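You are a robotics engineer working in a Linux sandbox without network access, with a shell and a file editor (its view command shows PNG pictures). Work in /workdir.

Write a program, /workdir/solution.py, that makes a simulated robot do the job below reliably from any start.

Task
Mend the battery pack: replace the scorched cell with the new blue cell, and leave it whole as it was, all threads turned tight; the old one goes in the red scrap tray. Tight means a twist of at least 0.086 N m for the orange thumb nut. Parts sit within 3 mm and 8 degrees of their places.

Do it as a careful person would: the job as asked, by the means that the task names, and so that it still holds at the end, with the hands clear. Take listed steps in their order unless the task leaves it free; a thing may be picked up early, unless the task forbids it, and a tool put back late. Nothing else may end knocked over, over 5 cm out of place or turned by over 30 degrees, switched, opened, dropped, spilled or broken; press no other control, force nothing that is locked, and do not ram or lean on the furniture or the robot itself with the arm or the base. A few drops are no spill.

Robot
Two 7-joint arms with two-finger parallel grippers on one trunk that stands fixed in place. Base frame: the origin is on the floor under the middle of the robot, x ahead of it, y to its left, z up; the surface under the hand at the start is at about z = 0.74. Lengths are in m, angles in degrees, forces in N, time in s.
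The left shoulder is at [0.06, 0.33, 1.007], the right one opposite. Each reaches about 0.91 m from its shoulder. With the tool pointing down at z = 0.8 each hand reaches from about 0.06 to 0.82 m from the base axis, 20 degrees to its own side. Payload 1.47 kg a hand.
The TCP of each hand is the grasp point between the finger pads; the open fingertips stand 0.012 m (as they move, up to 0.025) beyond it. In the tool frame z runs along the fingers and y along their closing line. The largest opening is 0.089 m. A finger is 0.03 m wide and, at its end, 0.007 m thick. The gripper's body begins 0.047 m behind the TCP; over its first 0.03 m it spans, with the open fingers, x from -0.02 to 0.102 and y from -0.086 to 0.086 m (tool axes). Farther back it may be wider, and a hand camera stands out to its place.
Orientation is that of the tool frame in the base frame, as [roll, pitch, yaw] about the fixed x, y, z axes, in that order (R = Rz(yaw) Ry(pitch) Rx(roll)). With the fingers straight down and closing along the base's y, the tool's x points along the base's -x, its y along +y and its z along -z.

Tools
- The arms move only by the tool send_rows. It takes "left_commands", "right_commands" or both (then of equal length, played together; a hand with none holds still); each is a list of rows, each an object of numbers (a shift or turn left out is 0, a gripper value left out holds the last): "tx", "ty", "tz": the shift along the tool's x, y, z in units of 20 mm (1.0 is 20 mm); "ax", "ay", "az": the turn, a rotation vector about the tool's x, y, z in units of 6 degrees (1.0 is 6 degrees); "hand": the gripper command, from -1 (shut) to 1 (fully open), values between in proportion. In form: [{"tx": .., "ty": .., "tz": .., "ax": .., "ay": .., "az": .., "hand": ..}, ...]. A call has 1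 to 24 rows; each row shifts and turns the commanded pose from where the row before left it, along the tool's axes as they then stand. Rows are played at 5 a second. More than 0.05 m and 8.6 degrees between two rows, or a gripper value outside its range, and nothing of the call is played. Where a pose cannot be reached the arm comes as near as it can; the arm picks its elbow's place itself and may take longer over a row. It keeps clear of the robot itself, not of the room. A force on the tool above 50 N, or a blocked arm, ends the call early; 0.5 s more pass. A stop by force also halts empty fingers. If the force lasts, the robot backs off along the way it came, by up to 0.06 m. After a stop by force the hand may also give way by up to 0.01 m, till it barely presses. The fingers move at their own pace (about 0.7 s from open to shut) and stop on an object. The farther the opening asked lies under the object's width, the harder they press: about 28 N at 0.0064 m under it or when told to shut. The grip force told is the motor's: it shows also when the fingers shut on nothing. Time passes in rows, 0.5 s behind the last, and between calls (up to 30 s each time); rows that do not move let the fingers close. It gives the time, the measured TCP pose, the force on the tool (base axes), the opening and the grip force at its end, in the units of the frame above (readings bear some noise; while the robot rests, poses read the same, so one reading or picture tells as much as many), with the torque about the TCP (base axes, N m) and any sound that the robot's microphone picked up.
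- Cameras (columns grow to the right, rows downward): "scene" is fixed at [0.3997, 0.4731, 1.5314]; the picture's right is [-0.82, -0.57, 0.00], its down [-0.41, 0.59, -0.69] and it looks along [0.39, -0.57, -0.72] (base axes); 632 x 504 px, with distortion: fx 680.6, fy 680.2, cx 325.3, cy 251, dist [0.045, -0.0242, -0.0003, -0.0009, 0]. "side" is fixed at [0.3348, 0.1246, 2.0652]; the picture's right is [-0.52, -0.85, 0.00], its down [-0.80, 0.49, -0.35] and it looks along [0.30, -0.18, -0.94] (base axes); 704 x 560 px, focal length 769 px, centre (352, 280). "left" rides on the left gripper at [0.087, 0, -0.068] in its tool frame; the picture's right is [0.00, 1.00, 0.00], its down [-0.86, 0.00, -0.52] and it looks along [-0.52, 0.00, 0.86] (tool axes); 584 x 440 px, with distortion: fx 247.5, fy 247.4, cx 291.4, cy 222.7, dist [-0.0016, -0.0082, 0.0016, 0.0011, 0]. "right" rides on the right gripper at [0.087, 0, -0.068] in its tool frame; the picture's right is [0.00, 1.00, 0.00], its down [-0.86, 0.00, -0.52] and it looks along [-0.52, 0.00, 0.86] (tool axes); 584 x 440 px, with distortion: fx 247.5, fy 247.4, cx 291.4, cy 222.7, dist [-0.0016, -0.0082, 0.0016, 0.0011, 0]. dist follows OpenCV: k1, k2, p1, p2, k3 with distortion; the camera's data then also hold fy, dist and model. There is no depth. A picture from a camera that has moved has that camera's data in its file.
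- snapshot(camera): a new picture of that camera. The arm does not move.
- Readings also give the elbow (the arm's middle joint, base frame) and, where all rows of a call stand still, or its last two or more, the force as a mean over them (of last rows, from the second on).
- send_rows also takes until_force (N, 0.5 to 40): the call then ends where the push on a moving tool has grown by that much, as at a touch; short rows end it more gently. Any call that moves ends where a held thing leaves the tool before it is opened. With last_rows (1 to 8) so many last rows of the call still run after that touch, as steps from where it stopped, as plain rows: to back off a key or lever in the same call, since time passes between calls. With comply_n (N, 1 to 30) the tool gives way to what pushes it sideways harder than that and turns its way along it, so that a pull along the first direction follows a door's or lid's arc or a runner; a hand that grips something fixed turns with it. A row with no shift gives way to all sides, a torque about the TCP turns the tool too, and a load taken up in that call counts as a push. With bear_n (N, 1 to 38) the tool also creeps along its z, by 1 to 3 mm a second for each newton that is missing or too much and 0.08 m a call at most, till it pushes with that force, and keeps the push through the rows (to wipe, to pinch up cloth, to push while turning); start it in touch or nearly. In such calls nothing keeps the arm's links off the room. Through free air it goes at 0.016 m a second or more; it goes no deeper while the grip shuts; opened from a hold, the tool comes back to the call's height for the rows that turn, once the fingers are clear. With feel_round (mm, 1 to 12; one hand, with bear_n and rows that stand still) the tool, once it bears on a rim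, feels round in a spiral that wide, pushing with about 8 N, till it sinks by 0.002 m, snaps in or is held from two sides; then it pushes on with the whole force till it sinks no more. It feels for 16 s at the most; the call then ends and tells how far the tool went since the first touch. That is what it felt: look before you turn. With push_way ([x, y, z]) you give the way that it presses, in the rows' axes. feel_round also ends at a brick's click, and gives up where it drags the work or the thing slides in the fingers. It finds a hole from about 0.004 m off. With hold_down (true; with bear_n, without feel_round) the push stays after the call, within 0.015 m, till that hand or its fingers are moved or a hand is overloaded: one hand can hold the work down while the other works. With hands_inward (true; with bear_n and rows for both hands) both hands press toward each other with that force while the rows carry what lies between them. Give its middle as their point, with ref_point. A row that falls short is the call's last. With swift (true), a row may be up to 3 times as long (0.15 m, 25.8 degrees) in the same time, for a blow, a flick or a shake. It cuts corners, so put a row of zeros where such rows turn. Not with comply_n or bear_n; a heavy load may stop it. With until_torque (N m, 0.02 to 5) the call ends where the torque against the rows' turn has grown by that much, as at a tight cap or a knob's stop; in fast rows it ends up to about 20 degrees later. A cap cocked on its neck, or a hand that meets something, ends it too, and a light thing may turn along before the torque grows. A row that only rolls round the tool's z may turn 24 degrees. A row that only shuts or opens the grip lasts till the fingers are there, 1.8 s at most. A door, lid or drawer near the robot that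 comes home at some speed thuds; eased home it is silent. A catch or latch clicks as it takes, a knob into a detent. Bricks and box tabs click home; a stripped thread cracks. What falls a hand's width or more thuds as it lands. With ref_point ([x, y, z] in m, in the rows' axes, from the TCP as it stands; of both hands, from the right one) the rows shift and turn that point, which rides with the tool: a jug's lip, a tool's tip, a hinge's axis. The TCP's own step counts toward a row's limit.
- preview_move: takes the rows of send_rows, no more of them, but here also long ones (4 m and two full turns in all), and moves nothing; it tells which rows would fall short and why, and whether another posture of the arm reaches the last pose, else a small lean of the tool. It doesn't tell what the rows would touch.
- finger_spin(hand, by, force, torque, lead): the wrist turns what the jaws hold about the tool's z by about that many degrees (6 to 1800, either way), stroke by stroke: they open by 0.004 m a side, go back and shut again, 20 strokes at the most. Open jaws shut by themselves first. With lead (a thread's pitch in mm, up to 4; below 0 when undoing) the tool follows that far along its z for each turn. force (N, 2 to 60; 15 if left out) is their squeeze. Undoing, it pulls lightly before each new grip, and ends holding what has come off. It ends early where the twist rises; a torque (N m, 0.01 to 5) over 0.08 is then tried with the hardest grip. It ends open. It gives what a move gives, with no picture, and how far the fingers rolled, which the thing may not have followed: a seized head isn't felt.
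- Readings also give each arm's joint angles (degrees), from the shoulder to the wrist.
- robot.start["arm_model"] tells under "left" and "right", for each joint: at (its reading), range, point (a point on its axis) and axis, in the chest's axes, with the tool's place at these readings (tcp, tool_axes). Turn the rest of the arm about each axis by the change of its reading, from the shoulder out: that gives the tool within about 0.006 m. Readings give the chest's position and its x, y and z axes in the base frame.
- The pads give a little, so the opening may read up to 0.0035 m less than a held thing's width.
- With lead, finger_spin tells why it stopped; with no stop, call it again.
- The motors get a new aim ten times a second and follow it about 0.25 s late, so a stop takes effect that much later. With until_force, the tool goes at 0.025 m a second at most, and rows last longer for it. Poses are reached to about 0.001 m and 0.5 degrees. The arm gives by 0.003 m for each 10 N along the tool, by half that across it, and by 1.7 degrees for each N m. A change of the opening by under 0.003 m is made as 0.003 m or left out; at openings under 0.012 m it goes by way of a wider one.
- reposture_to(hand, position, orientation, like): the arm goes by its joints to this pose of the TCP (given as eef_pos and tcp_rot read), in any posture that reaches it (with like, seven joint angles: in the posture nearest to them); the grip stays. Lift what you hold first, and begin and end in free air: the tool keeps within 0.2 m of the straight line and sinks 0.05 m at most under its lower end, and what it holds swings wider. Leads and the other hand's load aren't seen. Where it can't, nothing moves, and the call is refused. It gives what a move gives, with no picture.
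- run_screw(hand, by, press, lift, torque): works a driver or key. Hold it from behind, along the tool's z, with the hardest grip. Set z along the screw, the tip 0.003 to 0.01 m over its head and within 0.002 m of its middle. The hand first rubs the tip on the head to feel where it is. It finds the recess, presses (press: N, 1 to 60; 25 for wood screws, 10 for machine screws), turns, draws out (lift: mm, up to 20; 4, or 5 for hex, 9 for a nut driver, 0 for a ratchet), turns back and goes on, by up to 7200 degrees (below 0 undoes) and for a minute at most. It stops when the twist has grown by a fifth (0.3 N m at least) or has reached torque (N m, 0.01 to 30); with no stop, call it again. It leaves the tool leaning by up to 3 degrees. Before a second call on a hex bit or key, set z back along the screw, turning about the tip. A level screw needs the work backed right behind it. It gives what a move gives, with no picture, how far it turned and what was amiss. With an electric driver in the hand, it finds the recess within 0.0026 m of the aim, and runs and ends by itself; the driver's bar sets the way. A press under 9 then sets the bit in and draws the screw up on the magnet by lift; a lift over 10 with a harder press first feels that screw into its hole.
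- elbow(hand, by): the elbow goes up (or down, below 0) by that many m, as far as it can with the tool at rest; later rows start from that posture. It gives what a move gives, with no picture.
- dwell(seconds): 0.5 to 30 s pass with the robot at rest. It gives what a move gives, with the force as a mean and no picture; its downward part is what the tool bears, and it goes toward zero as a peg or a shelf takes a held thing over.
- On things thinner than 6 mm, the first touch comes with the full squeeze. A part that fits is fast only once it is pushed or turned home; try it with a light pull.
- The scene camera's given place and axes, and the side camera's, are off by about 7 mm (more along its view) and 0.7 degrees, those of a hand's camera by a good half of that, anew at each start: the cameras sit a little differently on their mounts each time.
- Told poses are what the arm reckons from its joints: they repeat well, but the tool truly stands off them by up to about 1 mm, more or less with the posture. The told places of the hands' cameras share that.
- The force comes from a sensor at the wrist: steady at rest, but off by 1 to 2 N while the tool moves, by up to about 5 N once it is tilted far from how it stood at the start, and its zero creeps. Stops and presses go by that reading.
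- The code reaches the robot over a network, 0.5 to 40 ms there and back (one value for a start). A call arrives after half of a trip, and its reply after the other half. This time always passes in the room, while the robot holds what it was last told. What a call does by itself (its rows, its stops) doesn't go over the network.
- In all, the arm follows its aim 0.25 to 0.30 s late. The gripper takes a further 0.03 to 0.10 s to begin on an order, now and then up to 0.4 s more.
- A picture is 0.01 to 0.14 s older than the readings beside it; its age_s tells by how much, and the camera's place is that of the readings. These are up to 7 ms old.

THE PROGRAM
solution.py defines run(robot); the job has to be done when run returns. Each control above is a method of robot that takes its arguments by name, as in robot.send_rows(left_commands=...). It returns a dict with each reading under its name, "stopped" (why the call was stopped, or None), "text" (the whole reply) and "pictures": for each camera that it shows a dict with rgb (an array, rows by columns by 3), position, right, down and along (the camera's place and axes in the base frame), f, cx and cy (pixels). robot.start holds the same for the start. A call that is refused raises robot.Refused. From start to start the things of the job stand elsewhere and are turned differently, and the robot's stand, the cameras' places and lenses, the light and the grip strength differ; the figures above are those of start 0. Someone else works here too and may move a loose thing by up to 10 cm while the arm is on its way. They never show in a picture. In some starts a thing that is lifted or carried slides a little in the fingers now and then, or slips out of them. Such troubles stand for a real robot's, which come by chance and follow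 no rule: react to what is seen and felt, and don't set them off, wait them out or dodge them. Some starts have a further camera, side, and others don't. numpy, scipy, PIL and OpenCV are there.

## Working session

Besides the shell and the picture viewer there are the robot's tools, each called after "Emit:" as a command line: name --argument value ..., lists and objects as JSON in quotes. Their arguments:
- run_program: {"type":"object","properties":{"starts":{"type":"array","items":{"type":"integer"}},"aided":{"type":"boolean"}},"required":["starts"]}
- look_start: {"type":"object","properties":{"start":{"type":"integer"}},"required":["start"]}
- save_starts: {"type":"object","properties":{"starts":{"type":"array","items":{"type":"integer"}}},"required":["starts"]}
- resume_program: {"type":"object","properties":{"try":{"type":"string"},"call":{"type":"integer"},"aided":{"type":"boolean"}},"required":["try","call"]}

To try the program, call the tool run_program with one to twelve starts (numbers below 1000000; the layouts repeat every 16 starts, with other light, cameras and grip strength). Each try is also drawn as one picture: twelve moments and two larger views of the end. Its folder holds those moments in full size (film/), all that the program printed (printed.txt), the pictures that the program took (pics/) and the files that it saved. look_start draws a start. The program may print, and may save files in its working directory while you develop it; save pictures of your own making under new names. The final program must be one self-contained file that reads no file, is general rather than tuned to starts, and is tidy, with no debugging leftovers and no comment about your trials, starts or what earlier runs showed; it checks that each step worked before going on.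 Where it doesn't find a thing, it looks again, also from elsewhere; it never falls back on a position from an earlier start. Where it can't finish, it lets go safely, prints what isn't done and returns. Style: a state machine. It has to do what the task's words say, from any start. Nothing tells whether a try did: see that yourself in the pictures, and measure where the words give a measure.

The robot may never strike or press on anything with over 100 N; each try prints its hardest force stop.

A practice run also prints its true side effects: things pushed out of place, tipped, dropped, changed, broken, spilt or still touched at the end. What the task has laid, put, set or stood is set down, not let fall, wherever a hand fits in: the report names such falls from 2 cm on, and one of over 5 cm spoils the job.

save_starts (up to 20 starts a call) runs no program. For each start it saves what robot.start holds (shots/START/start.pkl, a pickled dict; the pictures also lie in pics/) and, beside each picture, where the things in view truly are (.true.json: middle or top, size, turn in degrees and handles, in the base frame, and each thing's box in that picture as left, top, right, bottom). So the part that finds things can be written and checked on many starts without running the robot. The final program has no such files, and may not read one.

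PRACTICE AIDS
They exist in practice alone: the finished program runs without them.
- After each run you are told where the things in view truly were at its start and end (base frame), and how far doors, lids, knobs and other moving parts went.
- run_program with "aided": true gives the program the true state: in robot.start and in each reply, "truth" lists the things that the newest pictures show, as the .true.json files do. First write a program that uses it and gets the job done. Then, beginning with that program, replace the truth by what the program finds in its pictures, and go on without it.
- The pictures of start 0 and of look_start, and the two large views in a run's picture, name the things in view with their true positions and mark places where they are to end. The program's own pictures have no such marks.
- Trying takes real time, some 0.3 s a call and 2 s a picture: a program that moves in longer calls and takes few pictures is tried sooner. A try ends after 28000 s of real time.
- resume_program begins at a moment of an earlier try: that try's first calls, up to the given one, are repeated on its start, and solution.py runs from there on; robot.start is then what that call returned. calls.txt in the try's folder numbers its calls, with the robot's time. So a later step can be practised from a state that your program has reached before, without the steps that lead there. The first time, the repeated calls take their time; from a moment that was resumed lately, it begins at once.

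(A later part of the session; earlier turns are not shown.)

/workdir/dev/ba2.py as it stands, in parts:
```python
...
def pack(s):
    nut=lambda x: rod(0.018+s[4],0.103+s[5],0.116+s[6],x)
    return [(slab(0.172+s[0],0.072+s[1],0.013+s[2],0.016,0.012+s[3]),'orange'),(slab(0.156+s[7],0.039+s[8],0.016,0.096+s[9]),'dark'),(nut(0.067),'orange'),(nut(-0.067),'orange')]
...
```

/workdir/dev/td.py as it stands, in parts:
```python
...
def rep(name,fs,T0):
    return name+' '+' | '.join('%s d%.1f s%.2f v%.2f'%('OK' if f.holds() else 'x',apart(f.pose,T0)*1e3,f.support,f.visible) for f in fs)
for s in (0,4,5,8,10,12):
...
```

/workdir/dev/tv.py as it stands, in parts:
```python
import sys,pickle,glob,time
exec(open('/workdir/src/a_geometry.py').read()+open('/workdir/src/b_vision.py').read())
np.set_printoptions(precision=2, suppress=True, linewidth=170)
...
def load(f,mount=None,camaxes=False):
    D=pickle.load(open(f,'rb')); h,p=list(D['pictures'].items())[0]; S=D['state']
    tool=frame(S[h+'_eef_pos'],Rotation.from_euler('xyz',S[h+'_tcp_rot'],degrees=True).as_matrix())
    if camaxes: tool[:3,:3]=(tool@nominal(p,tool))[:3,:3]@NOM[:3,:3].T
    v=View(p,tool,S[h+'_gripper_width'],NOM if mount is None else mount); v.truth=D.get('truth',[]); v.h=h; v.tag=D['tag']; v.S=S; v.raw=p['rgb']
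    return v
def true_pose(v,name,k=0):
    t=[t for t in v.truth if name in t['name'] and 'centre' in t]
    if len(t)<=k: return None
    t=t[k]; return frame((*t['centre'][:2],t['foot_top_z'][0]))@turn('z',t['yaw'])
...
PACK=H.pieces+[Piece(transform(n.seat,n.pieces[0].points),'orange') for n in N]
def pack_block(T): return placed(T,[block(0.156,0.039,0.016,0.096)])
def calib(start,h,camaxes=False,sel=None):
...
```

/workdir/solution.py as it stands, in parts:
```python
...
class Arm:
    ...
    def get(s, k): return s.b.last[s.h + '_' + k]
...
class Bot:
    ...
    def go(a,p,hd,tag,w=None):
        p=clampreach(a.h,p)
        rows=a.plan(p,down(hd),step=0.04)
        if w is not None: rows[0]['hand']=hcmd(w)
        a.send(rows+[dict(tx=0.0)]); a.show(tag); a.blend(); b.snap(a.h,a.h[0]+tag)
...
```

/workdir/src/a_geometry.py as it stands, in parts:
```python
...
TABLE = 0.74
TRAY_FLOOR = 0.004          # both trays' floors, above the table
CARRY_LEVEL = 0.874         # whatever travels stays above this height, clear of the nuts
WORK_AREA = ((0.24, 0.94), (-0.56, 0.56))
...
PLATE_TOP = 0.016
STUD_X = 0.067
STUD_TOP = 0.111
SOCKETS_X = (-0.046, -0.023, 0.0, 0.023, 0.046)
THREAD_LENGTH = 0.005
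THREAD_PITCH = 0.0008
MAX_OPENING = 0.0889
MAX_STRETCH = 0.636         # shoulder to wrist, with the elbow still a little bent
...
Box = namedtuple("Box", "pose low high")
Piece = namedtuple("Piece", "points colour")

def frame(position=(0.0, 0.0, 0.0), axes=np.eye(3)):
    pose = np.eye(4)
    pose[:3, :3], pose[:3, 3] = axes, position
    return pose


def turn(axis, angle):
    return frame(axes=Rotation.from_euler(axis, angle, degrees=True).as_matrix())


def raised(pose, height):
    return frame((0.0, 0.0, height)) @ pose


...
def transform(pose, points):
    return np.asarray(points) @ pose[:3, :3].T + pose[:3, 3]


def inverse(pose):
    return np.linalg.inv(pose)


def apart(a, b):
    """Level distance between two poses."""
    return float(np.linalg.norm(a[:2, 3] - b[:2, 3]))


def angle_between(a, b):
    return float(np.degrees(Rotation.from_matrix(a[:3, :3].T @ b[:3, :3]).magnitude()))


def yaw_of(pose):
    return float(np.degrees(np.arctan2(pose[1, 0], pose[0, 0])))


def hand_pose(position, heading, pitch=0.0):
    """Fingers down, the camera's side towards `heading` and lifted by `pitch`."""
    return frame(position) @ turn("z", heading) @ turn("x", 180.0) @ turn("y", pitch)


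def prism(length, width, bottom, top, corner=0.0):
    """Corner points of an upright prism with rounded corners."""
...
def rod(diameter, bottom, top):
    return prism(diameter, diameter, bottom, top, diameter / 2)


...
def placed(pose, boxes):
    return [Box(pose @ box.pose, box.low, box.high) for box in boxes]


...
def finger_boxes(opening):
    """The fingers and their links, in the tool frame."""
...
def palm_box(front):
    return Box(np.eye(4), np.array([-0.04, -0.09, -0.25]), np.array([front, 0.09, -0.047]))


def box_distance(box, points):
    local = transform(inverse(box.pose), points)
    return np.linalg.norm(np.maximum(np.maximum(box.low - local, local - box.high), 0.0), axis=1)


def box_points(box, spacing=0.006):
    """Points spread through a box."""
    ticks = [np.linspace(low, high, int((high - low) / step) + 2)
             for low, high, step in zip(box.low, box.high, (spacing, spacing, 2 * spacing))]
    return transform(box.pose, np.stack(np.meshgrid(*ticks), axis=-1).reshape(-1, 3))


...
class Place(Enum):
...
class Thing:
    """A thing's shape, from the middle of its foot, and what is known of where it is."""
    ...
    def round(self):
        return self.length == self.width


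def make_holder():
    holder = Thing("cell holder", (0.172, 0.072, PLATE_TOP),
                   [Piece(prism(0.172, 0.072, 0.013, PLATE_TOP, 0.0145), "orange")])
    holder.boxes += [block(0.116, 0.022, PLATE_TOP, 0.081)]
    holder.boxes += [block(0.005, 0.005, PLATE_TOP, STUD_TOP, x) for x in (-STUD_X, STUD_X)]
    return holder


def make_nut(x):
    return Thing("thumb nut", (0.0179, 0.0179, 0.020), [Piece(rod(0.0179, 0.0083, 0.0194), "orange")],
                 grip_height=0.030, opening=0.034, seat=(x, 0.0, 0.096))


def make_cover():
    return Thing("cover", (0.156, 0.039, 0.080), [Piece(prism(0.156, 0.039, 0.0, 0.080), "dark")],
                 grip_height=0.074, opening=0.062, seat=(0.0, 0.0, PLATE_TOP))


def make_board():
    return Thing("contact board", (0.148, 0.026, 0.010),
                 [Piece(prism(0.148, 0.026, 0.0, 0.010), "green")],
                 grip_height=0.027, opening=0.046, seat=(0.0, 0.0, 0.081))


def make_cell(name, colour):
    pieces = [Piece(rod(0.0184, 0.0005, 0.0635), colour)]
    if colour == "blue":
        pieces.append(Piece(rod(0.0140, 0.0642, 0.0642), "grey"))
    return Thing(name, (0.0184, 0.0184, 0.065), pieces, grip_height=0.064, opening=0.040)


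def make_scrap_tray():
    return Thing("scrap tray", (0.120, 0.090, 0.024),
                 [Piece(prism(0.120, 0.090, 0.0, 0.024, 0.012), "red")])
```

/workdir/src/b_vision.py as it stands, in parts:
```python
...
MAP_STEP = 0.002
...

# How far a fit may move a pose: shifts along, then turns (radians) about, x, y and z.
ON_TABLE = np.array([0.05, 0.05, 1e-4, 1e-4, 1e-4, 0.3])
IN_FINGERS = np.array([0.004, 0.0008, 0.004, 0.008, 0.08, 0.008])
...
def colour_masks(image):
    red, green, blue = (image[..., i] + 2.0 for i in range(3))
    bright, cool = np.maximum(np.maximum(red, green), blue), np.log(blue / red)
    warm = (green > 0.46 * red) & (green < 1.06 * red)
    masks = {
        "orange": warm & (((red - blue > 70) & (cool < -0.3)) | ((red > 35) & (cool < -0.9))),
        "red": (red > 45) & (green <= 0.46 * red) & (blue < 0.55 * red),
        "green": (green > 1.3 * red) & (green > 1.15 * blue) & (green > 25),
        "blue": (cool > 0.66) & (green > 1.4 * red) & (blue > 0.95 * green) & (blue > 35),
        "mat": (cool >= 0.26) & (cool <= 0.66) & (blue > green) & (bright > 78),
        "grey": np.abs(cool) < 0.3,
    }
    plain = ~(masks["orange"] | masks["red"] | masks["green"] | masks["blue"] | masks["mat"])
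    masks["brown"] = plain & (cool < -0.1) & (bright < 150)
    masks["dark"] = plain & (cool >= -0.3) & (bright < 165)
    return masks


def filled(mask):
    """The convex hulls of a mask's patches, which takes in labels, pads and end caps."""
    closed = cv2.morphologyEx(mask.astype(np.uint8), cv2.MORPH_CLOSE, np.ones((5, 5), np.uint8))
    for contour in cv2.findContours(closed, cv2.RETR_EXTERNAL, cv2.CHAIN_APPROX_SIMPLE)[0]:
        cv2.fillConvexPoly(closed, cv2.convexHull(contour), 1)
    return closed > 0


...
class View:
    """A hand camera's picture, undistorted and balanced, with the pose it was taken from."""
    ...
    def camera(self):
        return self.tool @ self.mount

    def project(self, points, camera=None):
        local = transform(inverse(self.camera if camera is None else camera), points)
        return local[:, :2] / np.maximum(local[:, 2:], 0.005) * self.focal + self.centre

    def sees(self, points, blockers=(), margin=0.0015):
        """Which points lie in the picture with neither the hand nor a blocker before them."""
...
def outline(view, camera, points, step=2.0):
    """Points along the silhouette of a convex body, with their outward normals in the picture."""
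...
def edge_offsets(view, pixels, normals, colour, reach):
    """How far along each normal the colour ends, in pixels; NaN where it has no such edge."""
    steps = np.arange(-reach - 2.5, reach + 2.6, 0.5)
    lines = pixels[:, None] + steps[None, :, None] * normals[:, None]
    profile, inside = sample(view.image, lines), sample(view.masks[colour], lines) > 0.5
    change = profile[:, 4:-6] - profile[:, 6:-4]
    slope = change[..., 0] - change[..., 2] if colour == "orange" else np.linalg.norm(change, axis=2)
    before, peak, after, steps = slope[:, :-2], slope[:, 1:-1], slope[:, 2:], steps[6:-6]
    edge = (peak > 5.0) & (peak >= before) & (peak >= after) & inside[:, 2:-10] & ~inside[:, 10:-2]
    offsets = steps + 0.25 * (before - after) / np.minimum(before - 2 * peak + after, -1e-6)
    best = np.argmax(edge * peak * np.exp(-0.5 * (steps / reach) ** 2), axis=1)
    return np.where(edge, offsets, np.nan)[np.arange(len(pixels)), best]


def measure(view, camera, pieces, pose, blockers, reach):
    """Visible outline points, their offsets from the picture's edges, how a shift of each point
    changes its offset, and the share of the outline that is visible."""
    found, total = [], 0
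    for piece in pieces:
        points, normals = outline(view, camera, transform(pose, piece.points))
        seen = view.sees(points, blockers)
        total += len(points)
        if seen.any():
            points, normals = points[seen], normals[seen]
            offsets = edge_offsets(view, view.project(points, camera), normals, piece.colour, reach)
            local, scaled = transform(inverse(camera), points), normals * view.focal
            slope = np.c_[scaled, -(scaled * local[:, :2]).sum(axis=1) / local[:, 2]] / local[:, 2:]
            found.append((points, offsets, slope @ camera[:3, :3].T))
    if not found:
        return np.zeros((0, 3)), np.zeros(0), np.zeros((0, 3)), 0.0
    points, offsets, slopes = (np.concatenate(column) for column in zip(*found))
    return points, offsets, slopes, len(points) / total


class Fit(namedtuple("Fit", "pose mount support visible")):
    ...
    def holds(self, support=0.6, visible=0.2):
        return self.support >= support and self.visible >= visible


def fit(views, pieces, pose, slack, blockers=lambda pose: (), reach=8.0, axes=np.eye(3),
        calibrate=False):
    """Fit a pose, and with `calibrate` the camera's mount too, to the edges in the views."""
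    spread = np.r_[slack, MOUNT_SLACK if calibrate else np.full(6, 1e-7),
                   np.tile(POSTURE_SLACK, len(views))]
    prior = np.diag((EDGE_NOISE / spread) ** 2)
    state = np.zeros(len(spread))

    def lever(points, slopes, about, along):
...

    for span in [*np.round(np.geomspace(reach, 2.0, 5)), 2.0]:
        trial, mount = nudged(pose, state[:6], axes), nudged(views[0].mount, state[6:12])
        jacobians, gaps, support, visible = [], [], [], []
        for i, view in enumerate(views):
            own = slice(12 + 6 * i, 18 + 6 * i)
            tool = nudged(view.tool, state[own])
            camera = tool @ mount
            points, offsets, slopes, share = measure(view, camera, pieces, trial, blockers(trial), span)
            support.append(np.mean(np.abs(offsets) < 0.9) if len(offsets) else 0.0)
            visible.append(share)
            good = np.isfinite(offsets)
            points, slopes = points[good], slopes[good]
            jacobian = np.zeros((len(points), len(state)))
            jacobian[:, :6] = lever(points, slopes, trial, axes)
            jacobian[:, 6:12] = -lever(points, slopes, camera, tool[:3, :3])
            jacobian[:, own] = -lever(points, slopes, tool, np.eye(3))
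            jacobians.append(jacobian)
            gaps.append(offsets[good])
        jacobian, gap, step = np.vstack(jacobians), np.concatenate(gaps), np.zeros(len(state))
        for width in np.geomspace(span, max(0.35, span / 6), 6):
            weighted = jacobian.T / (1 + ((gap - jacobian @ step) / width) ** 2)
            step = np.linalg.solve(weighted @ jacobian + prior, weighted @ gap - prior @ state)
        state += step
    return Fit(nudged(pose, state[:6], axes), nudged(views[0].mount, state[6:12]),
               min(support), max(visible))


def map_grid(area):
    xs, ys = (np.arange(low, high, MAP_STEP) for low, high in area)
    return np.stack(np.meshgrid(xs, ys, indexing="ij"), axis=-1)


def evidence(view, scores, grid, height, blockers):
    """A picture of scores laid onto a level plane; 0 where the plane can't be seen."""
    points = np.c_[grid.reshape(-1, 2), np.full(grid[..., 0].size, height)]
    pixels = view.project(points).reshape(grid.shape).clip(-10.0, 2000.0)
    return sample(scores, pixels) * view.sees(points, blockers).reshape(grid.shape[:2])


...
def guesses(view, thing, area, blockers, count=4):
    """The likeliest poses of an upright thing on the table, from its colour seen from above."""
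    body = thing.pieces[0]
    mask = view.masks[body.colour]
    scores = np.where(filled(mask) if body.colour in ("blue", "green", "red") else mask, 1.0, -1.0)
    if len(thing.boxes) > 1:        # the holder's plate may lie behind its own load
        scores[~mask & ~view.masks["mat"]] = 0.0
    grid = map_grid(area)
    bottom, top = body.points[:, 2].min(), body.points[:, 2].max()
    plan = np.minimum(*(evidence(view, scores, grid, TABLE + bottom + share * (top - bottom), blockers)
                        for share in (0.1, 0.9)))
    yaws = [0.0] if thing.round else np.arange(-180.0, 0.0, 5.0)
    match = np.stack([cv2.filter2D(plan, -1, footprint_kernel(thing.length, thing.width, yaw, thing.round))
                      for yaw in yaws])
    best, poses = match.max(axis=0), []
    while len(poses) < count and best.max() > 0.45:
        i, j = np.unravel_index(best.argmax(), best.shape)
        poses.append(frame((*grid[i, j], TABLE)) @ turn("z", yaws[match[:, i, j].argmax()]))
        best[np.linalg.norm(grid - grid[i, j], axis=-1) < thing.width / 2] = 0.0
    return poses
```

```bash
cd /workdir; cat > dev/ov.py <<'E'
def overlay(v,pieces,T,blk=(),S=6,size=100,reach=2.0,mask=None):
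    c=v.project(transform(T,np.vstack([p.points for p in pieces]))); c0=(c.min(0)+c.max(0))/2
    size=max(size,int((c.max(0)-c.min(0)).max()+20)); S=600/size
    M=np.array([[S,0,300-S*c0[0]],[0,S,300-S*c0[1]]])
    im=cv2.warpAffine(v.image[:,:,::-1].clip(0,255).astype(np.uint8),M,(600,600),flags=cv2.INTER_CUBIC)
    if mask:
        m=cv2.warpAffine(v.masks[mask].astype(np.uint8)*255,M,(600,600),flags=cv2.INTER_LINEAR)>127
        cv2.drawContours(im,cv2.findContours(m.astype(np.uint8),cv2.RETR_LIST,cv2.CHAIN_APPROX_NONE)[0],-1,(255,0,255),1)
    for p in pieces:
        X,n=outline(v,v.camera,transform(T,p.points)); uv=v.project(X); seen=v.sees(X,blk); o=edge_offsets(v,uv,n,p.colour,reach)
        for a,nn,s,oo in zip(uv,n,seen,o):
            q=tuple(np.round(M@np.r_[a,1]).astype(int))
            if not s: cv2.circle(im,q,1,(128,128,128),-1)
            elif np.isnan(oo): cv2.circle(im,q,2,(0,0,255),-1)
            else: cv2.circle(im,q,2,(0,255,0),-1); cv2.line(im,q,tuple(np.round(M@np.r_[a+nn*oo*2,1]).astype(int)),(0,255,255),1)
    return im
def sheet(I,cols=3,sc=1.0):
    while len(I)%cols: I.append(I[0]*0)
    o=np.vstack([np.hstack(I[i:i+cols]) for i in range(0,len(I),cols)]); cv2.imwrite('/workdir/tmp/m.png',cv2.resize(o,None,fx=sc,fy=sc,interpolation=cv2.INTER_AREA))
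E
cat > tmp/t.py <<'E'
exec(open('/workdir/dev/tv.py').read().split("if __name__")[0]); exec(open('/workdir/dev/ov.py').read())
CELL=make_cell('new','blue'); SC=make_scrap_tray(); I=[]
for s,h,i in ((0,'l',8),(8,'l',7),(5,'l',0),(12,'l',8),(8,'l',2),(4,'l',8)):
    V,F,T0=calib(s,h); v=load(glob.glob(f'/workdir/runs/014_start{s}/snap{i:02d}*')[0],F.mount)
    I.append(overlay(v,CELL.pieces,true_pose(v,'blue cell'),size=60,mask='blue'))
for s,h,i in ((0,'r',16),(8,'r',16),(4,'r',11)):
    V,F,T0=calib(s,h); v=load(glob.glob(f'/workdir/runs/014_start{s}/snap{i:02d}*')[0],F.mount)
    I.append(overlay(v,SC.pieces,true_pose(v,'scrap'),mask='red'))
sheet(I,3,0.85)
E
python tmp/t.py
```

```text
(no output)
```

View /workdir/tmp/m.png

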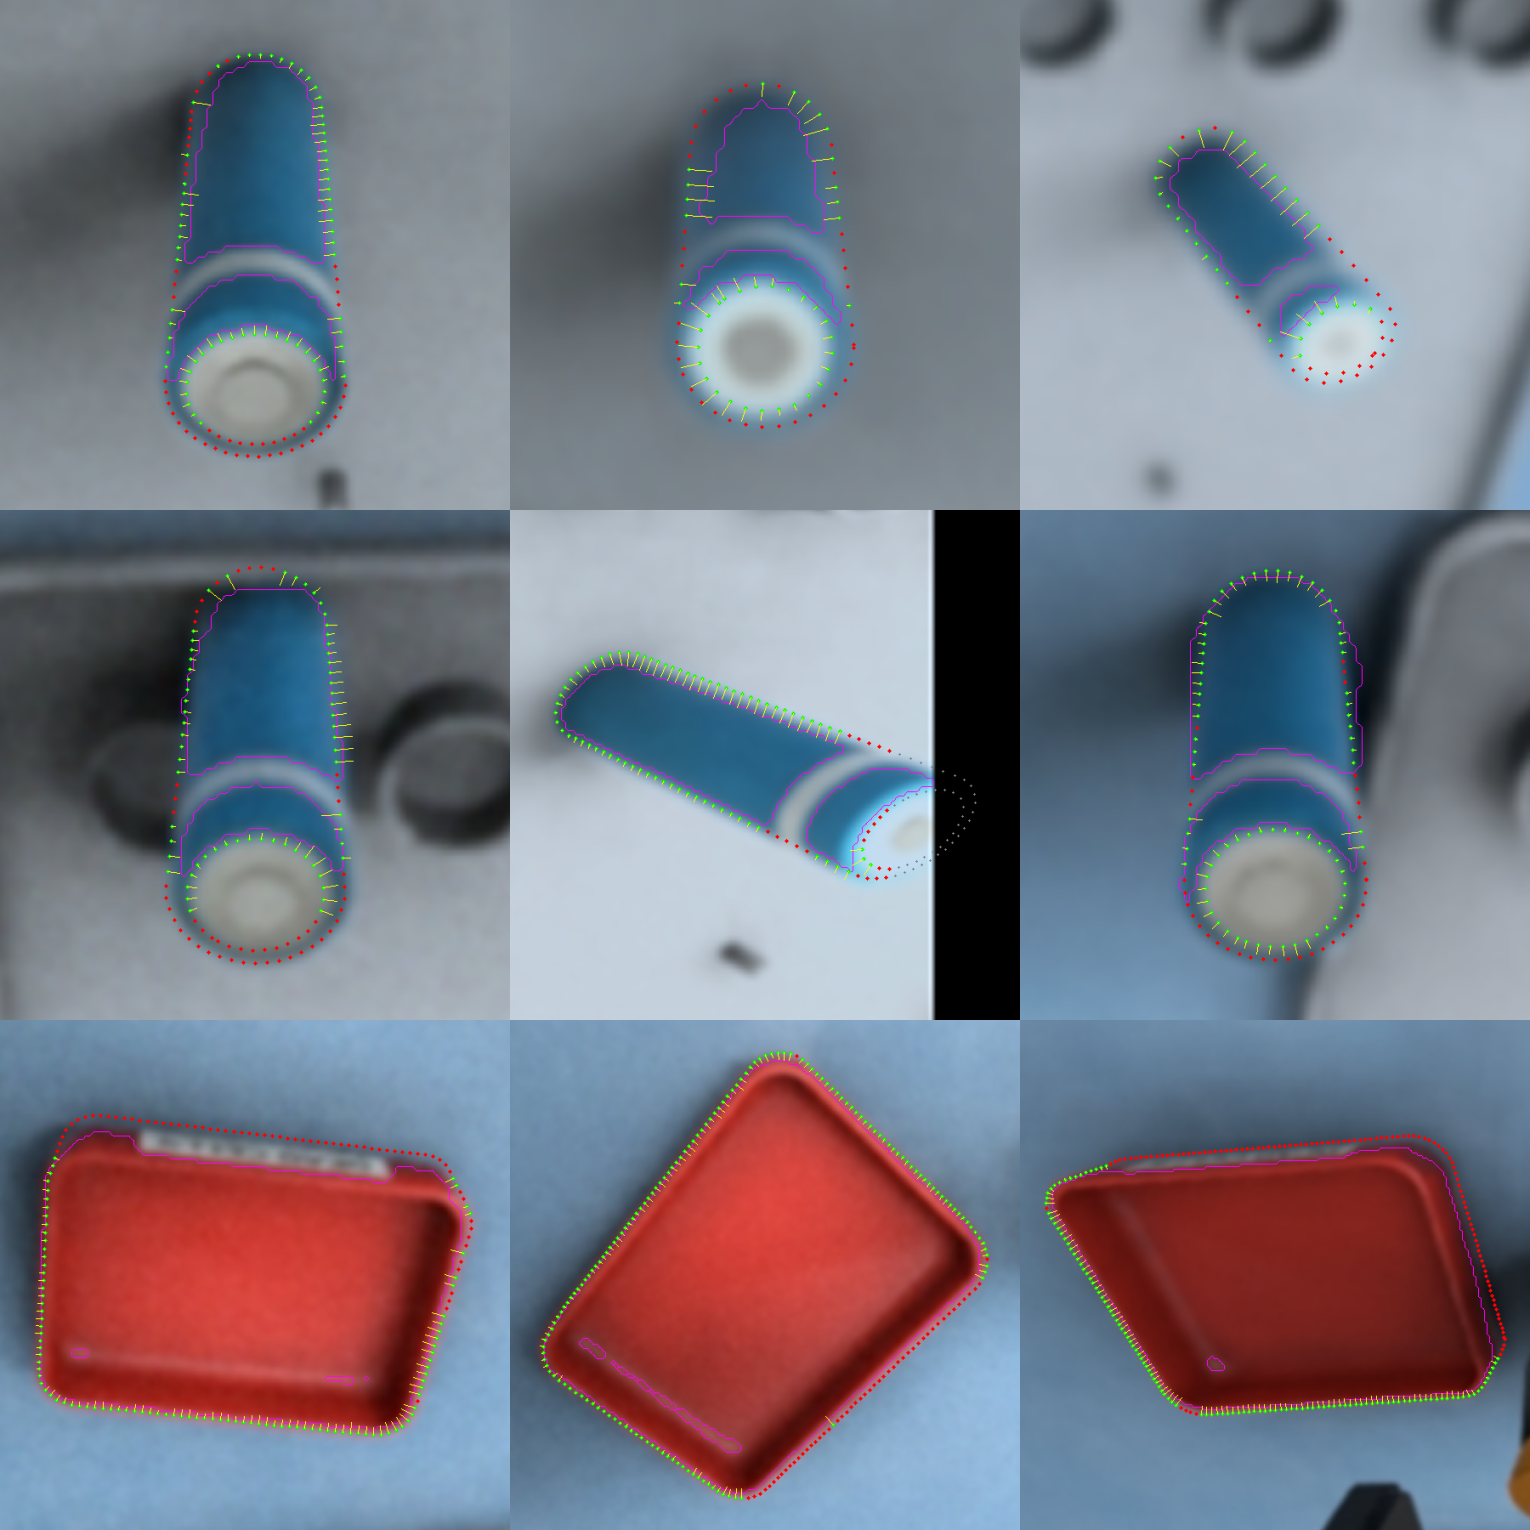

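```bash
cd /workdir; python - <<'E'
s=open('src/a_geometry.py').read()
s=s.replace('Piece = namedtuple("Piece", "points colour")','Piece = namedtuple("Piece", "points colour coloured_up_to", defaults=(np.inf,))')
old=s[s.index("def make_cell("):]
new='''def make_new_cell():
    return Thing("new cell", (0.0184, 0.0184, 0.065),
                 [Piece(rod(0.0182, 0.0005, 0.0635), "blue", 0.046),
                  Piece(rod(0.0146, 0.0640, 0.0640), "grey")], grip_height=0.064, opening=0.040)


def make_old_cell():
    return Thing("scorched cell", (0.0184, 0.0184, 0.065), [Piece(rod(0.0182, 0.0005, 0.0635), "brown")],
                 grip_height=0.064, opening=0.040)


def make_scrap_tray():
    shell = np.vstack([prism(0.112, 0.082, 0.001, 0.001, 0.010), prism(0.119, 0.089, 0.02, 0.0235, 0.011)])
    return Thing("scrap tray", (0.120, 0.090, 0.024), [Piece(shell, "red")])

'''
s=s.replace(old,new); open('src/a_geometry.py','w').write(s)
s=open('src/b_vision.py').read()
s=s.replace('''# How far a fit may''','''# The mix of red, green and blue that falls across an outline; any change counts for the rest.
EDGE_SIGNAL = {"orange": (1.0, 0.0, -1.0), "red": (1.0, -0.8, 0.0), "green": (-0.6, 1.0, -0.45),
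               "blue": (-1.4, 0.0, 1.0), "grey": (1.0, 0.0, 0.0)}

# How far a fit may''')
s=s.replace('''    masks["dark"] = plain & (cool >= -0.3) & (bright < 165)
''','''    masks["dark"] = plain & (cool >= -0.3) & (bright < 165)
    masks.update({colour: filled(masks[colour]) for colour in ("red", "green", "blue")})
''')
s=s.replace('''    slope = change[..., 0] - change[..., 2] if colour == "orange" else np.linalg.norm(change, axis=2)
''','''    slope = change @ EDGE_SIGNAL[colour] if colour in EDGE_SIGNAL else np.linalg.norm(change, axis=2)
''')
s=s.replace('''(peak >= after) & inside[:, 2:-10] & ~inside[:, 10:-2]
''','''(peak >= after) & inside[:, 1:-11]
    if colour != "grey":            # the blue rim round a cell's cap is too thin to show its colour
        edge &= ~inside[:, 11:-1]
''')
s=s.replace('''        seen = view.sees(points, blockers)
        total += len(points)
''','''        coloured = transform(inverse(pose), points)[:, 2] < piece.coloured_up_to
        seen = coloured & view.sees(points, blockers)
        total += coloured.sum()
''')
s=s.replace('''np.where(filled(mask) if body.colour in ("blue", "green", "red") else mask, 1.0, -1.0)''','np.where(mask, 1.0, -1.0)')
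s=s.replace('''body.points[:, 2].min(), body.points[:, 2].max()''','''body.points[:, 2].min(), min(body.points[:, 2].max(), body.coloured_up_to)''')
s=s.replace('count=4','count=10').replace('best.max() > 0.45','best.max() > 0.4').replace('< thing.width / 2] = 0.0','< max(0.02, 0.6 * thing.length)] = 0.0')
s=s.replace("for share in (0.1, 0.9)","for share in (0.15, 0.85)")
open('src/b_vision.py','w').write(s)
E
sed -i "s/make_cell('new','blue')/make_new_cell()/" dev/td.py tmp/t.py
python - <<'E'
s=open('/workdir/dev/td.py').read()
s=s.replace("""    return name+' '+' | '.join('%s d%.1f s%.2f v%.2f'%('OK' if f.holds() else 'x',apart(f.pose,T0)*1e3,f.support,f.visible) for f in fs)""","""    t=[f for f in fs if apart(f.pose,T0)<0.025]; o=[f for f in fs if apart(f.pose,T0)>=0.025 and f.visible>0.3]
    return name+' '+' '.join('d%.1f s%.2f v%.2f'%(apart(f.pose,T0)*1e3,f.support,f.visible) for f in t[:1])+(' [%.2f]'%max(f.support for f in o) if o else '')""")
open('/workdir/dev/td.py','w').write(s)
E
time python dev/td.py
```

```text
0 l cal sup 0.93 uncal pack d1.7 s0.99 v0.53 [0.00] 0.8s
     lsurvey blue cell d3.9 s1.00 v1.00 ;; scrap  [0.90] ;; nut 
     lcal0 blue cell d12.7 s0.58 v1.00 ;; scrap d2.7 s0.56 v0.42 [0.00] ;; nut 
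     lcell blue cell d1.5 s0.83 v1.00 ;; scrap  ;; nut 
     lcell2 blue cell d4.1 s0.45 v1.00 ;; scrap  ;; nut 
0 r cal sup 0.96 uncal pack d4.4 s1.00 v0.58 [0.40] 0.7s
     rsurvey blue cell d9.3 s1.00 v1.00 ;; scrap d3.3 s0.79 v0.88 [0.00] ;; nut  [0.50]
     rcal0 blue cell d14.6 s0.59 v1.00 ;; scrap d2.0 s0.57 v0.50 ;; nut 
     rscrap blue cell  ;; scrap d0.7 s0.79 v1.00 ;; nut  [0.45]
4 l cal sup 0.94 uncal pack d4.3 s0.96 v0.50 [0.43] 0.7s
     lsurvey blue cell d0.1 s0.84 v1.00 ;; scrap d1.2 s0.95 v1.00 [0.00] ;; nut  [0.46]
     lcal0 blue cell  ;; scrap d1.4 s0.95 v0.80 ;; nut  [0.36]
     lcell blue cell d0.8 s0.84 v1.00 ;; scrap d3.1 s0.70 v0.76 ;; nut 
     lcell2 blue cell d1.2 s0.82 v1.00 ;; scrap d3.9 s0.79 v0.39 ;; nut 
4 r cal sup 0.92 uncal pack d6.8 s0.99 v0.60 [0.36] 0.7s
     rsurvey blue cell  ;; scrap d1.2 s0.89 v1.00 ;; nut  [0.48]
     rcal0 blue cell d1.4 s0.95 v0.57 ;; scrap d1.4 s0.86 v1.00 [0.00] ;; nut  [0.38]
     rscrap blue cell  ;; scrap d1.0 s0.99 v1.00 [0.00] ;; nut  [0.52]
5 l cal sup 0.94 uncal pack d3.3 s1.00 v0.57 0.6s
     lsurvey blue cell d5.7 s0.93 v1.00 ;; scrap d1.9 s0.78 v1.00 [0.23] ;; nut  [0.50]
     lcal0 blue cell  ;; scrap d1.2 s0.75 v1.00 ;; nut  [0.31]
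     lcell blue cell d1.7 s0.93 v1.00 ;; scrap  ;; nut  [0.17]
     lcell2 blue cell d1.9 s0.95 v1.00 ;; scrap  ;; nut 
5 r cal sup 0.89 uncal pack d2.0 s1.00 v0.56 [0.67] 0.7s
     rsurvey blue cell d9.4 s1.00 v0.71 ;; scrap d0.9 s0.81 v1.00 [0.00] ;; nut  [0.53]
     rcal0 blue cell  ;; scrap d2.0 s0.77 v1.00 ;; nut  [0.62]
     rscrap blue cell  ;; scrap d1.3 s0.95 v1.00 ;; nut  [0.45]
8 l cal sup 0.83 uncal pack d2.3 s1.00 v0.47 0.6s
     lsurvey blue cell d4.2 s0.96 v1.00 ;; scrap d0.6 s0.89 v1.00 [0.00] ;; nut  [0.69]
     lcal0 blue cell d6.2 s0.97 v0.82 ;; scrap d1.9 s0.97 v0.93 ;; nut 
     lcell blue cell d1.8 s0.85 v1.00 ;; scrap  ;; nut  [0.33]
     lcell2 blue cell d1.7 s0.95 v1.00 ;; scrap  ;; nut 
8 r cal sup 0.88 uncal pack d3.4 s1.00 v0.60 [0.43] 0.7s
     rsurvey blue cell  ;; scrap d1.1 s0.99 v1.00 ;; nut  [0.48]
     rcal0 blue cell d4.6 s0.97 v0.71 ;; scrap d0.9 s0.96 v0.92 ;; nut  [0.41]
     rscrap blue cell  ;; scrap d1.3 s1.00 v1.00 ;; nut  [0.53]
10 l cal sup 0.96 uncal pack d5.7 s1.00 v0.61 0.6s
     lsurvey blue cell d2.6 s0.92 v1.00 ;; scrap d1.6 s0.91 v0.59 ;; nut  [0.50]
     lcal0 blue cell d12.1 s0.61 v1.00 ;; scrap d0.8 s0.57 v0.63 ;; nut  [0.50]
     lcell blue cell d1.6 s0.91 v1.00 ;; scrap  ;; nut  [0.55]
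     lcell2 blue cell d1.2 s0.96 v1.00 ;; scrap  ;; nut  [0.40]
10 r cal sup 0.93 uncal pack d4.3 s1.00 v0.43 [0.50] 0.6s
     rsurvey blue cell d3.0 s1.00 v1.00 ;; scrap d0.6 s0.98 v1.00 ;; nut  [0.50]
     rcal0 blue cell d3.6 s1.00 v0.86 ;; scrap d0.7 s0.57 v0.62 ;; nut  [0.55]
     rscrap blue cell  ;; scrap d0.7 s1.00 v1.00 ;; nut  [0.62]
12 l cal sup 0.92 uncal pack d2.3 s1.00 v0.58 0.7s
     lsurvey blue cell  ;; scrap  [0.83] ;; nut  [0.44]
     lcal0 blue cell d5.9 s0.56 v0.85 [0.40] ;; scrap d0.1 s0.62 v0.66 ;; nut  [0.47]
     lcell blue cell d1.4 s0.86 v1.00 ;; scrap  ;; nut 
     lcell2 blue cell d2.3 s0.83 v1.00 ;; scrap  ;; nut 
12 r cal sup 0.86 uncal pack d3.7 s0.99 v0.46 [0.51] 0.7s
     rsurvey blue cell d3.5 s0.88 v1.00 ;; scrap d1.6 s0.68 v1.00 [0.00] ;; nut  [0.50]
     rcal0 blue cell d2.5 s0.98 v0.81 ;; scrap d1.3 s0.67 v0.74 ;; nut  [0.39]
     rscrap blue cell  ;; scrap d0.4 s0.95 v1.00 ;; nut  [0.86]
real	1m8.200s
user	1m56.654s
sys	0m0.392s
```

```bash
cd /workdir; cat > src/c_arm.py <<'E'

# ------------------------------------------------------------------------------------ arms

class Setback(Exception):
    """A step didn't work; the state machine may try it again."""


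class Arm:
    """One arm with its gripper and camera.

    Headings are counted so that the wrist stays within its range: times `sign`, they run from
    the camera facing the robot, round the inner side, to the camera facing the robot again.
    """

    HEADINGS = (-162.0, 138.0)

    def __init__(self, robot, side):
        self.robot, self.side = robot, side
        self.sign = 1.0 if side == "left" else -1.0
        self.reading = robot.start
        self.shoulder = np.add(robot.start["chest position"], robot.start["arm_model"][side]["point"][0])
        self.aim = self.pose
        picture = robot.start["pictures"][side]
        axes = Rotation.from_matrix(np.column_stack([picture[k] for k in ("right", "down", "along")]))
        self.mount = inverse(self.pose) @ frame(picture["position"], axes.as_matrix())
        self.calibrated = False
        self.held = None
        self.grasp = None       # the held thing's pose in the tool frame

    def read(self, name):
        return self.reading[f"{self.side}_{name}"]

    @property
    def pose(self):
        return frame(self.read("eef_pos"),
                     Rotation.from_euler("xyz", self.read("tcp_rot"), degrees=True).as_matrix())

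    @property
    def opening(self):
        return self.read("gripper_width")

    @property
    def carry_height(self):
        """The TCP height at which the fingers and what they hold pass over everything."""
        below = 0.026
        if self.held is not None:
            below = max(below, transform(self.grasp, box_points(self.held.boxes[0]))[:, 2].max())
        return CARRY_LEVEL + below

    def heading(self, pose):
        angle = self.sign * np.degrees(np.arctan2(pose[0, 1], -pose[1, 1]))
        return self.sign * ((angle + 195.0) % 360.0 - 195.0)

    def stretch(self, pose):
        """The distance from shoulder to wrist that a pose needs at the least."""
        offset = pose[:3, 3] - 0.247 * pose[:3, 2] - self.shoulder
        axial = offset @ pose[:3, 2]
        return float(np.hypot(axial, np.linalg.norm(offset - axial * pose[:3, 2]) - 0.076))

    def reaches(self, pose, stretch=MAX_STRETCH):
        low, high = self.HEADINGS
        return low <= self.sign * self.heading(pose) <= high and self.stretch(pose) <= stretch

    def drawn_in(self, pose):
        """The pose, brought towards the shoulder until it is within reach."""
        inward = np.r_[(self.shoulder - pose[:3, 3])[:2], 0.0]
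        step = frame(0.002 * inward / np.linalg.norm(inward))
        for _ in range(300):
            if self.stretch(pose) <= MAX_STRETCH + 0.004:
                break
            pose = step @ pose
        return pose

    def look(self):
        picture = self.robot.snapshot(camera=self.side)["pictures"][self.side]
        return View(picture, self.pose, self.opening, self.mount)

    def play(self, rows, **options):
        """Send rows; returns why they were stopped, or None."""
        for first in range(0, len(rows), 24):
            self.reading = self.robot.send_rows(
                **{f"{self.side}_commands": rows[first:first + 24]}, **options)
            if self.reading["stopped"]:
                break
        self.aim = self.pose
        if self.held is not None and self.opening < 0.6 * min(self.held.width, self.held.height):
            lost, self.held = self.held, None
            lost.place, lost.pose = Place.TABLE, self.pose @ self.grasp
            raise Setback(f"the {lost.name} slipped out of the fingers")
        return self.reading["stopped"]

    def rows_to(self, goal, step):
        first, last = self.heading(self.aim), self.heading(goal)
        lean = Rotation.from_matrix([(turn("z", -first) @ self.aim)[:3, :3], (turn("z", -last) @ goal)[:3, :3]])
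        change = (lean[0].inv() * lean[1]).as_rotvec()
        shift = goal[:3, 3] - self.aim[:3, 3]
        count = int(max(np.linalg.norm(shift) / step,
                        (abs(last - first) + np.degrees(np.linalg.norm(change))) / 8.0)) + 1
        rows, before = [], self.aim
        for share in np.arange(1, count + 1) / count:
            after = (frame(self.aim[:3, 3] + share * shift) @ turn("z", first + share * (last - first))
                     @ frame(axes=(lean[0] * Rotation.from_rotvec(share * change)).as_matrix()))
            delta = inverse(before) @ after
            values = np.r_[delta[:3, 3] / 0.02, Rotation.from_matrix(delta[:3, :3]).as_rotvec(degrees=True) / 6]
            rows.append(dict(zip(("tx", "ty", "tz", "ax", "ay", "az"), values.tolist())))
            before = after
        return rows

    def move(self, goal, step=0.035):
        """Go straight to a pose through free air."""
        stopped = self.play(self.rows_to(goal, step) + [{"tx": 0.0}])
        error = np.linalg.norm(self.pose[:3, 3] - goal[:3, 3])
        if stopped or error > 0.008 or angle_between(self.pose, goal) > 3.0:
            raise Setback(f"the {self.side} hand didn't get where it was sent")
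        if error < 0.0012:
            self.aim = frame(goal[:3, 3] + 0.4 * (self.pose[:3, 3] - goal[:3, 3]), self.pose[:3, :3])

    def feel(self, goal, force, step=0.004):
        """Go straight towards a pose until something resists; returns whether it did."""
        return bool(self.play(self.rows_to(goal, step) + [{"tx": 0.0}], until_force=force))

    def travel(self, goal):
        """Go up to the carrying height, across, and down to a pose."""
        height = self.carry_height
        if self.pose[2, 3] < height - 0.002:
            self.move(self.drawn_in(raised(self.pose, height - self.pose[2, 3])), step=0.025)
        if goal[2, 3] < height - 0.002:
            self.move(self.drawn_in(raised(goal, height - goal[2, 3])))
        self.move(goal, step=0.025)

    def roll(self, angle, feed=0.0, step=23.9, **options):
        """Turn about the tool's axis, clockwise from above, and sink by `feed` on the way."""
        count = int(np.ceil(abs(angle) / step))
        return self.play([{"az": angle / count / 6, "tz": feed / count / 0.02}] * count, **options)

    def fingers(self, opening):
        aim = self.aim
        self.play([{"hand": float(np.clip(2 * opening / MAX_OPENING - 1, -1.0, 1.0))}])
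        if np.linalg.norm(aim[:3, 3] - self.pose[:3, 3]) < 0.001:
            self.aim = aim

    def stand_by(self):
        """Wait beside the work, out of the other arm's way."""
        waiting = hand_pose((0.28, 0.40 * self.sign, 1.05), -150.0 * self.sign)
        if apart(self.pose, waiting) > 0.02:
            self.travel(waiting)

E
cat > src/d_job.py <<'E'

# ------------------------------------------------------------------------------ workbench

class Bench:
    """What is known of the table and the things on it, and the looking that keeps it true."""

    def __init__(self, robot):
        self.arms = [Arm(robot, "left"), Arm(robot, "right")]
        self.holder, self.scrap = make_holder(), make_scrap_tray()
        self.cover, self.board = make_cover(), make_board()
        self.nuts = [make_nut(-STUD_X), make_nut(STUD_X)]
        self.new_cell, self.old_cell = make_new_cell(), make_old_cell()
        self.parts = [*self.nuts, self.cover, self.board, self.new_cell, self.old_cell]
        self.grid = map_grid(WORK_AREA)
        self.bare = np.zeros(self.grid.shape[:2], bool)     # where the bare mat has been seen

    def use(self, arm):
        for other in self.arms:
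            if other is not arm:
                other.stand_by()
        return arm

    def pose_of(self, thing):
        if thing.place is Place.PACK:
            return self.holder.pose @ thing.seat
        for arm in self.arms:
            if arm.held is thing:
                return arm.pose @ arm.grasp
        return thing.pose

    def load(self, pose, but=()):
        """Boxes round what the holder carries, were it at `pose`."""
        boxes = placed(pose, self.holder.boxes[1:])
        for part in self.parts:
            if part.place is Place.PACK and part not in but:
                boxes += placed(pose @ part.seat, part.boxes)
        return boxes

    def standing(self, but=None):
        """Boxes round every known thing on the table."""
        boxes = []
        if but is not self.holder and self.holder.pose is not None:
            boxes += placed(self.holder.pose, self.holder.boxes[:1]) + self.load(self.holder.pose, [but])
        for thing in (self.scrap, *self.parts):
            if thing is not but and thing.place in (Place.TABLE, Place.SCRAP) and thing.pose is not None:
                boxes += placed(thing.pose, thing.boxes if thing is not self.scrap else tray_boxes(thing))
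        return boxes

    def obstacles(self, but=None):
        return np.vstack([box_points(box) for box in self.standing(but)])

    def in_hand(self, view):
        return [box for arm in self.arms if arm.held is not None and arm.mount is view.mount
                for box in placed(view.tool @ arm.grasp, arm.held.boxes)]

    def fit_standing(self, views, thing, start, reach=6.0):
        """Fit a thing that stands on the table or on a tray's floor."""
        others = self.standing(thing)

        def blockers(pose, view):
            return others + self.in_hand(view) + (self.load(pose) if thing is self.holder else [])

        if thing in (self.holder, self.scrap):
            trusted = any(arm.calibrated and arm.mount is views[0].mount for arm in self.arms)
            slack = ON_TABLE + (0.0, 0.0, 0.0 if trusted else 0.005, 0.0, 0.0, 0.0)
            return fit(views, thing.pieces, raised(start, TABLE - start[2, 3]), slack, blockers, reach)
        loose = fit(views, thing.pieces, start, ON_TABLE + (0.0, 0.0, 0.002, 0.0, 0.0, 0.0), blockers, reach)
        floor = TABLE + (TRAY_FLOOR if loose.pose[2, 3] > TABLE + TRAY_FLOOR / 2 else 0.0)
        return fit(views, thing.pieces, raised(loose.pose, floor - loose.pose[2, 3]), ON_TABLE, blockers, 4.0)

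    def spot(self, view, thing):
        """Look for a thing in one view, nearest its last place first; notes where it is."""
        def starts():
            if thing.pose is None:
                yield from guesses(view, thing, WORK_AREA, self.standing(thing) + self.in_hand(view))
                return
            if abs(thing.pose[2, 3] - TABLE) < 0.01:
                yield thing.pose
            area = [(max(low, middle - 0.25), min(high, middle + 0.25))
                    for middle, (low, high) in zip(thing.pose[:2, 3], WORK_AREA)]
            found = guesses(view, thing, area, self.standing(thing) + self.in_hand(view))
            for pose in sorted(found, key=lambda pose: apart(pose, thing.pose)):
                yield pose if pose[:2, 0] @ thing.pose[:2, 0] >= 0 else pose @ turn("z", 180.0)

        for start in starts():
            result = self.fit_standing([view], thing, start, reach=10.0)
            if result.holds(support=0.55 if thing is self.scrap else 0.7, visible=0.3):
                thing.pose = result.pose
                return True
        return False

    def stations(self, arm):
        """Poses from which an arm's camera takes in its side of the table."""
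        return [arm.drawn_in(hand_pose((x, y * arm.sign, 1.04), heading * arm.sign))
                for x, y, heading in ((0.40, 0.18, -160.0), (0.58, 0.14, -160.0), (0.56, 0.30, -110.0),
                                      (0.50, 0.10, 100.0))]

    def search(self, thing):
        """Look for a thing from above its last place, then all over the table."""
        arms = [arm for arm in self.arms if arm.held is not None] or self.arms
        plan = []
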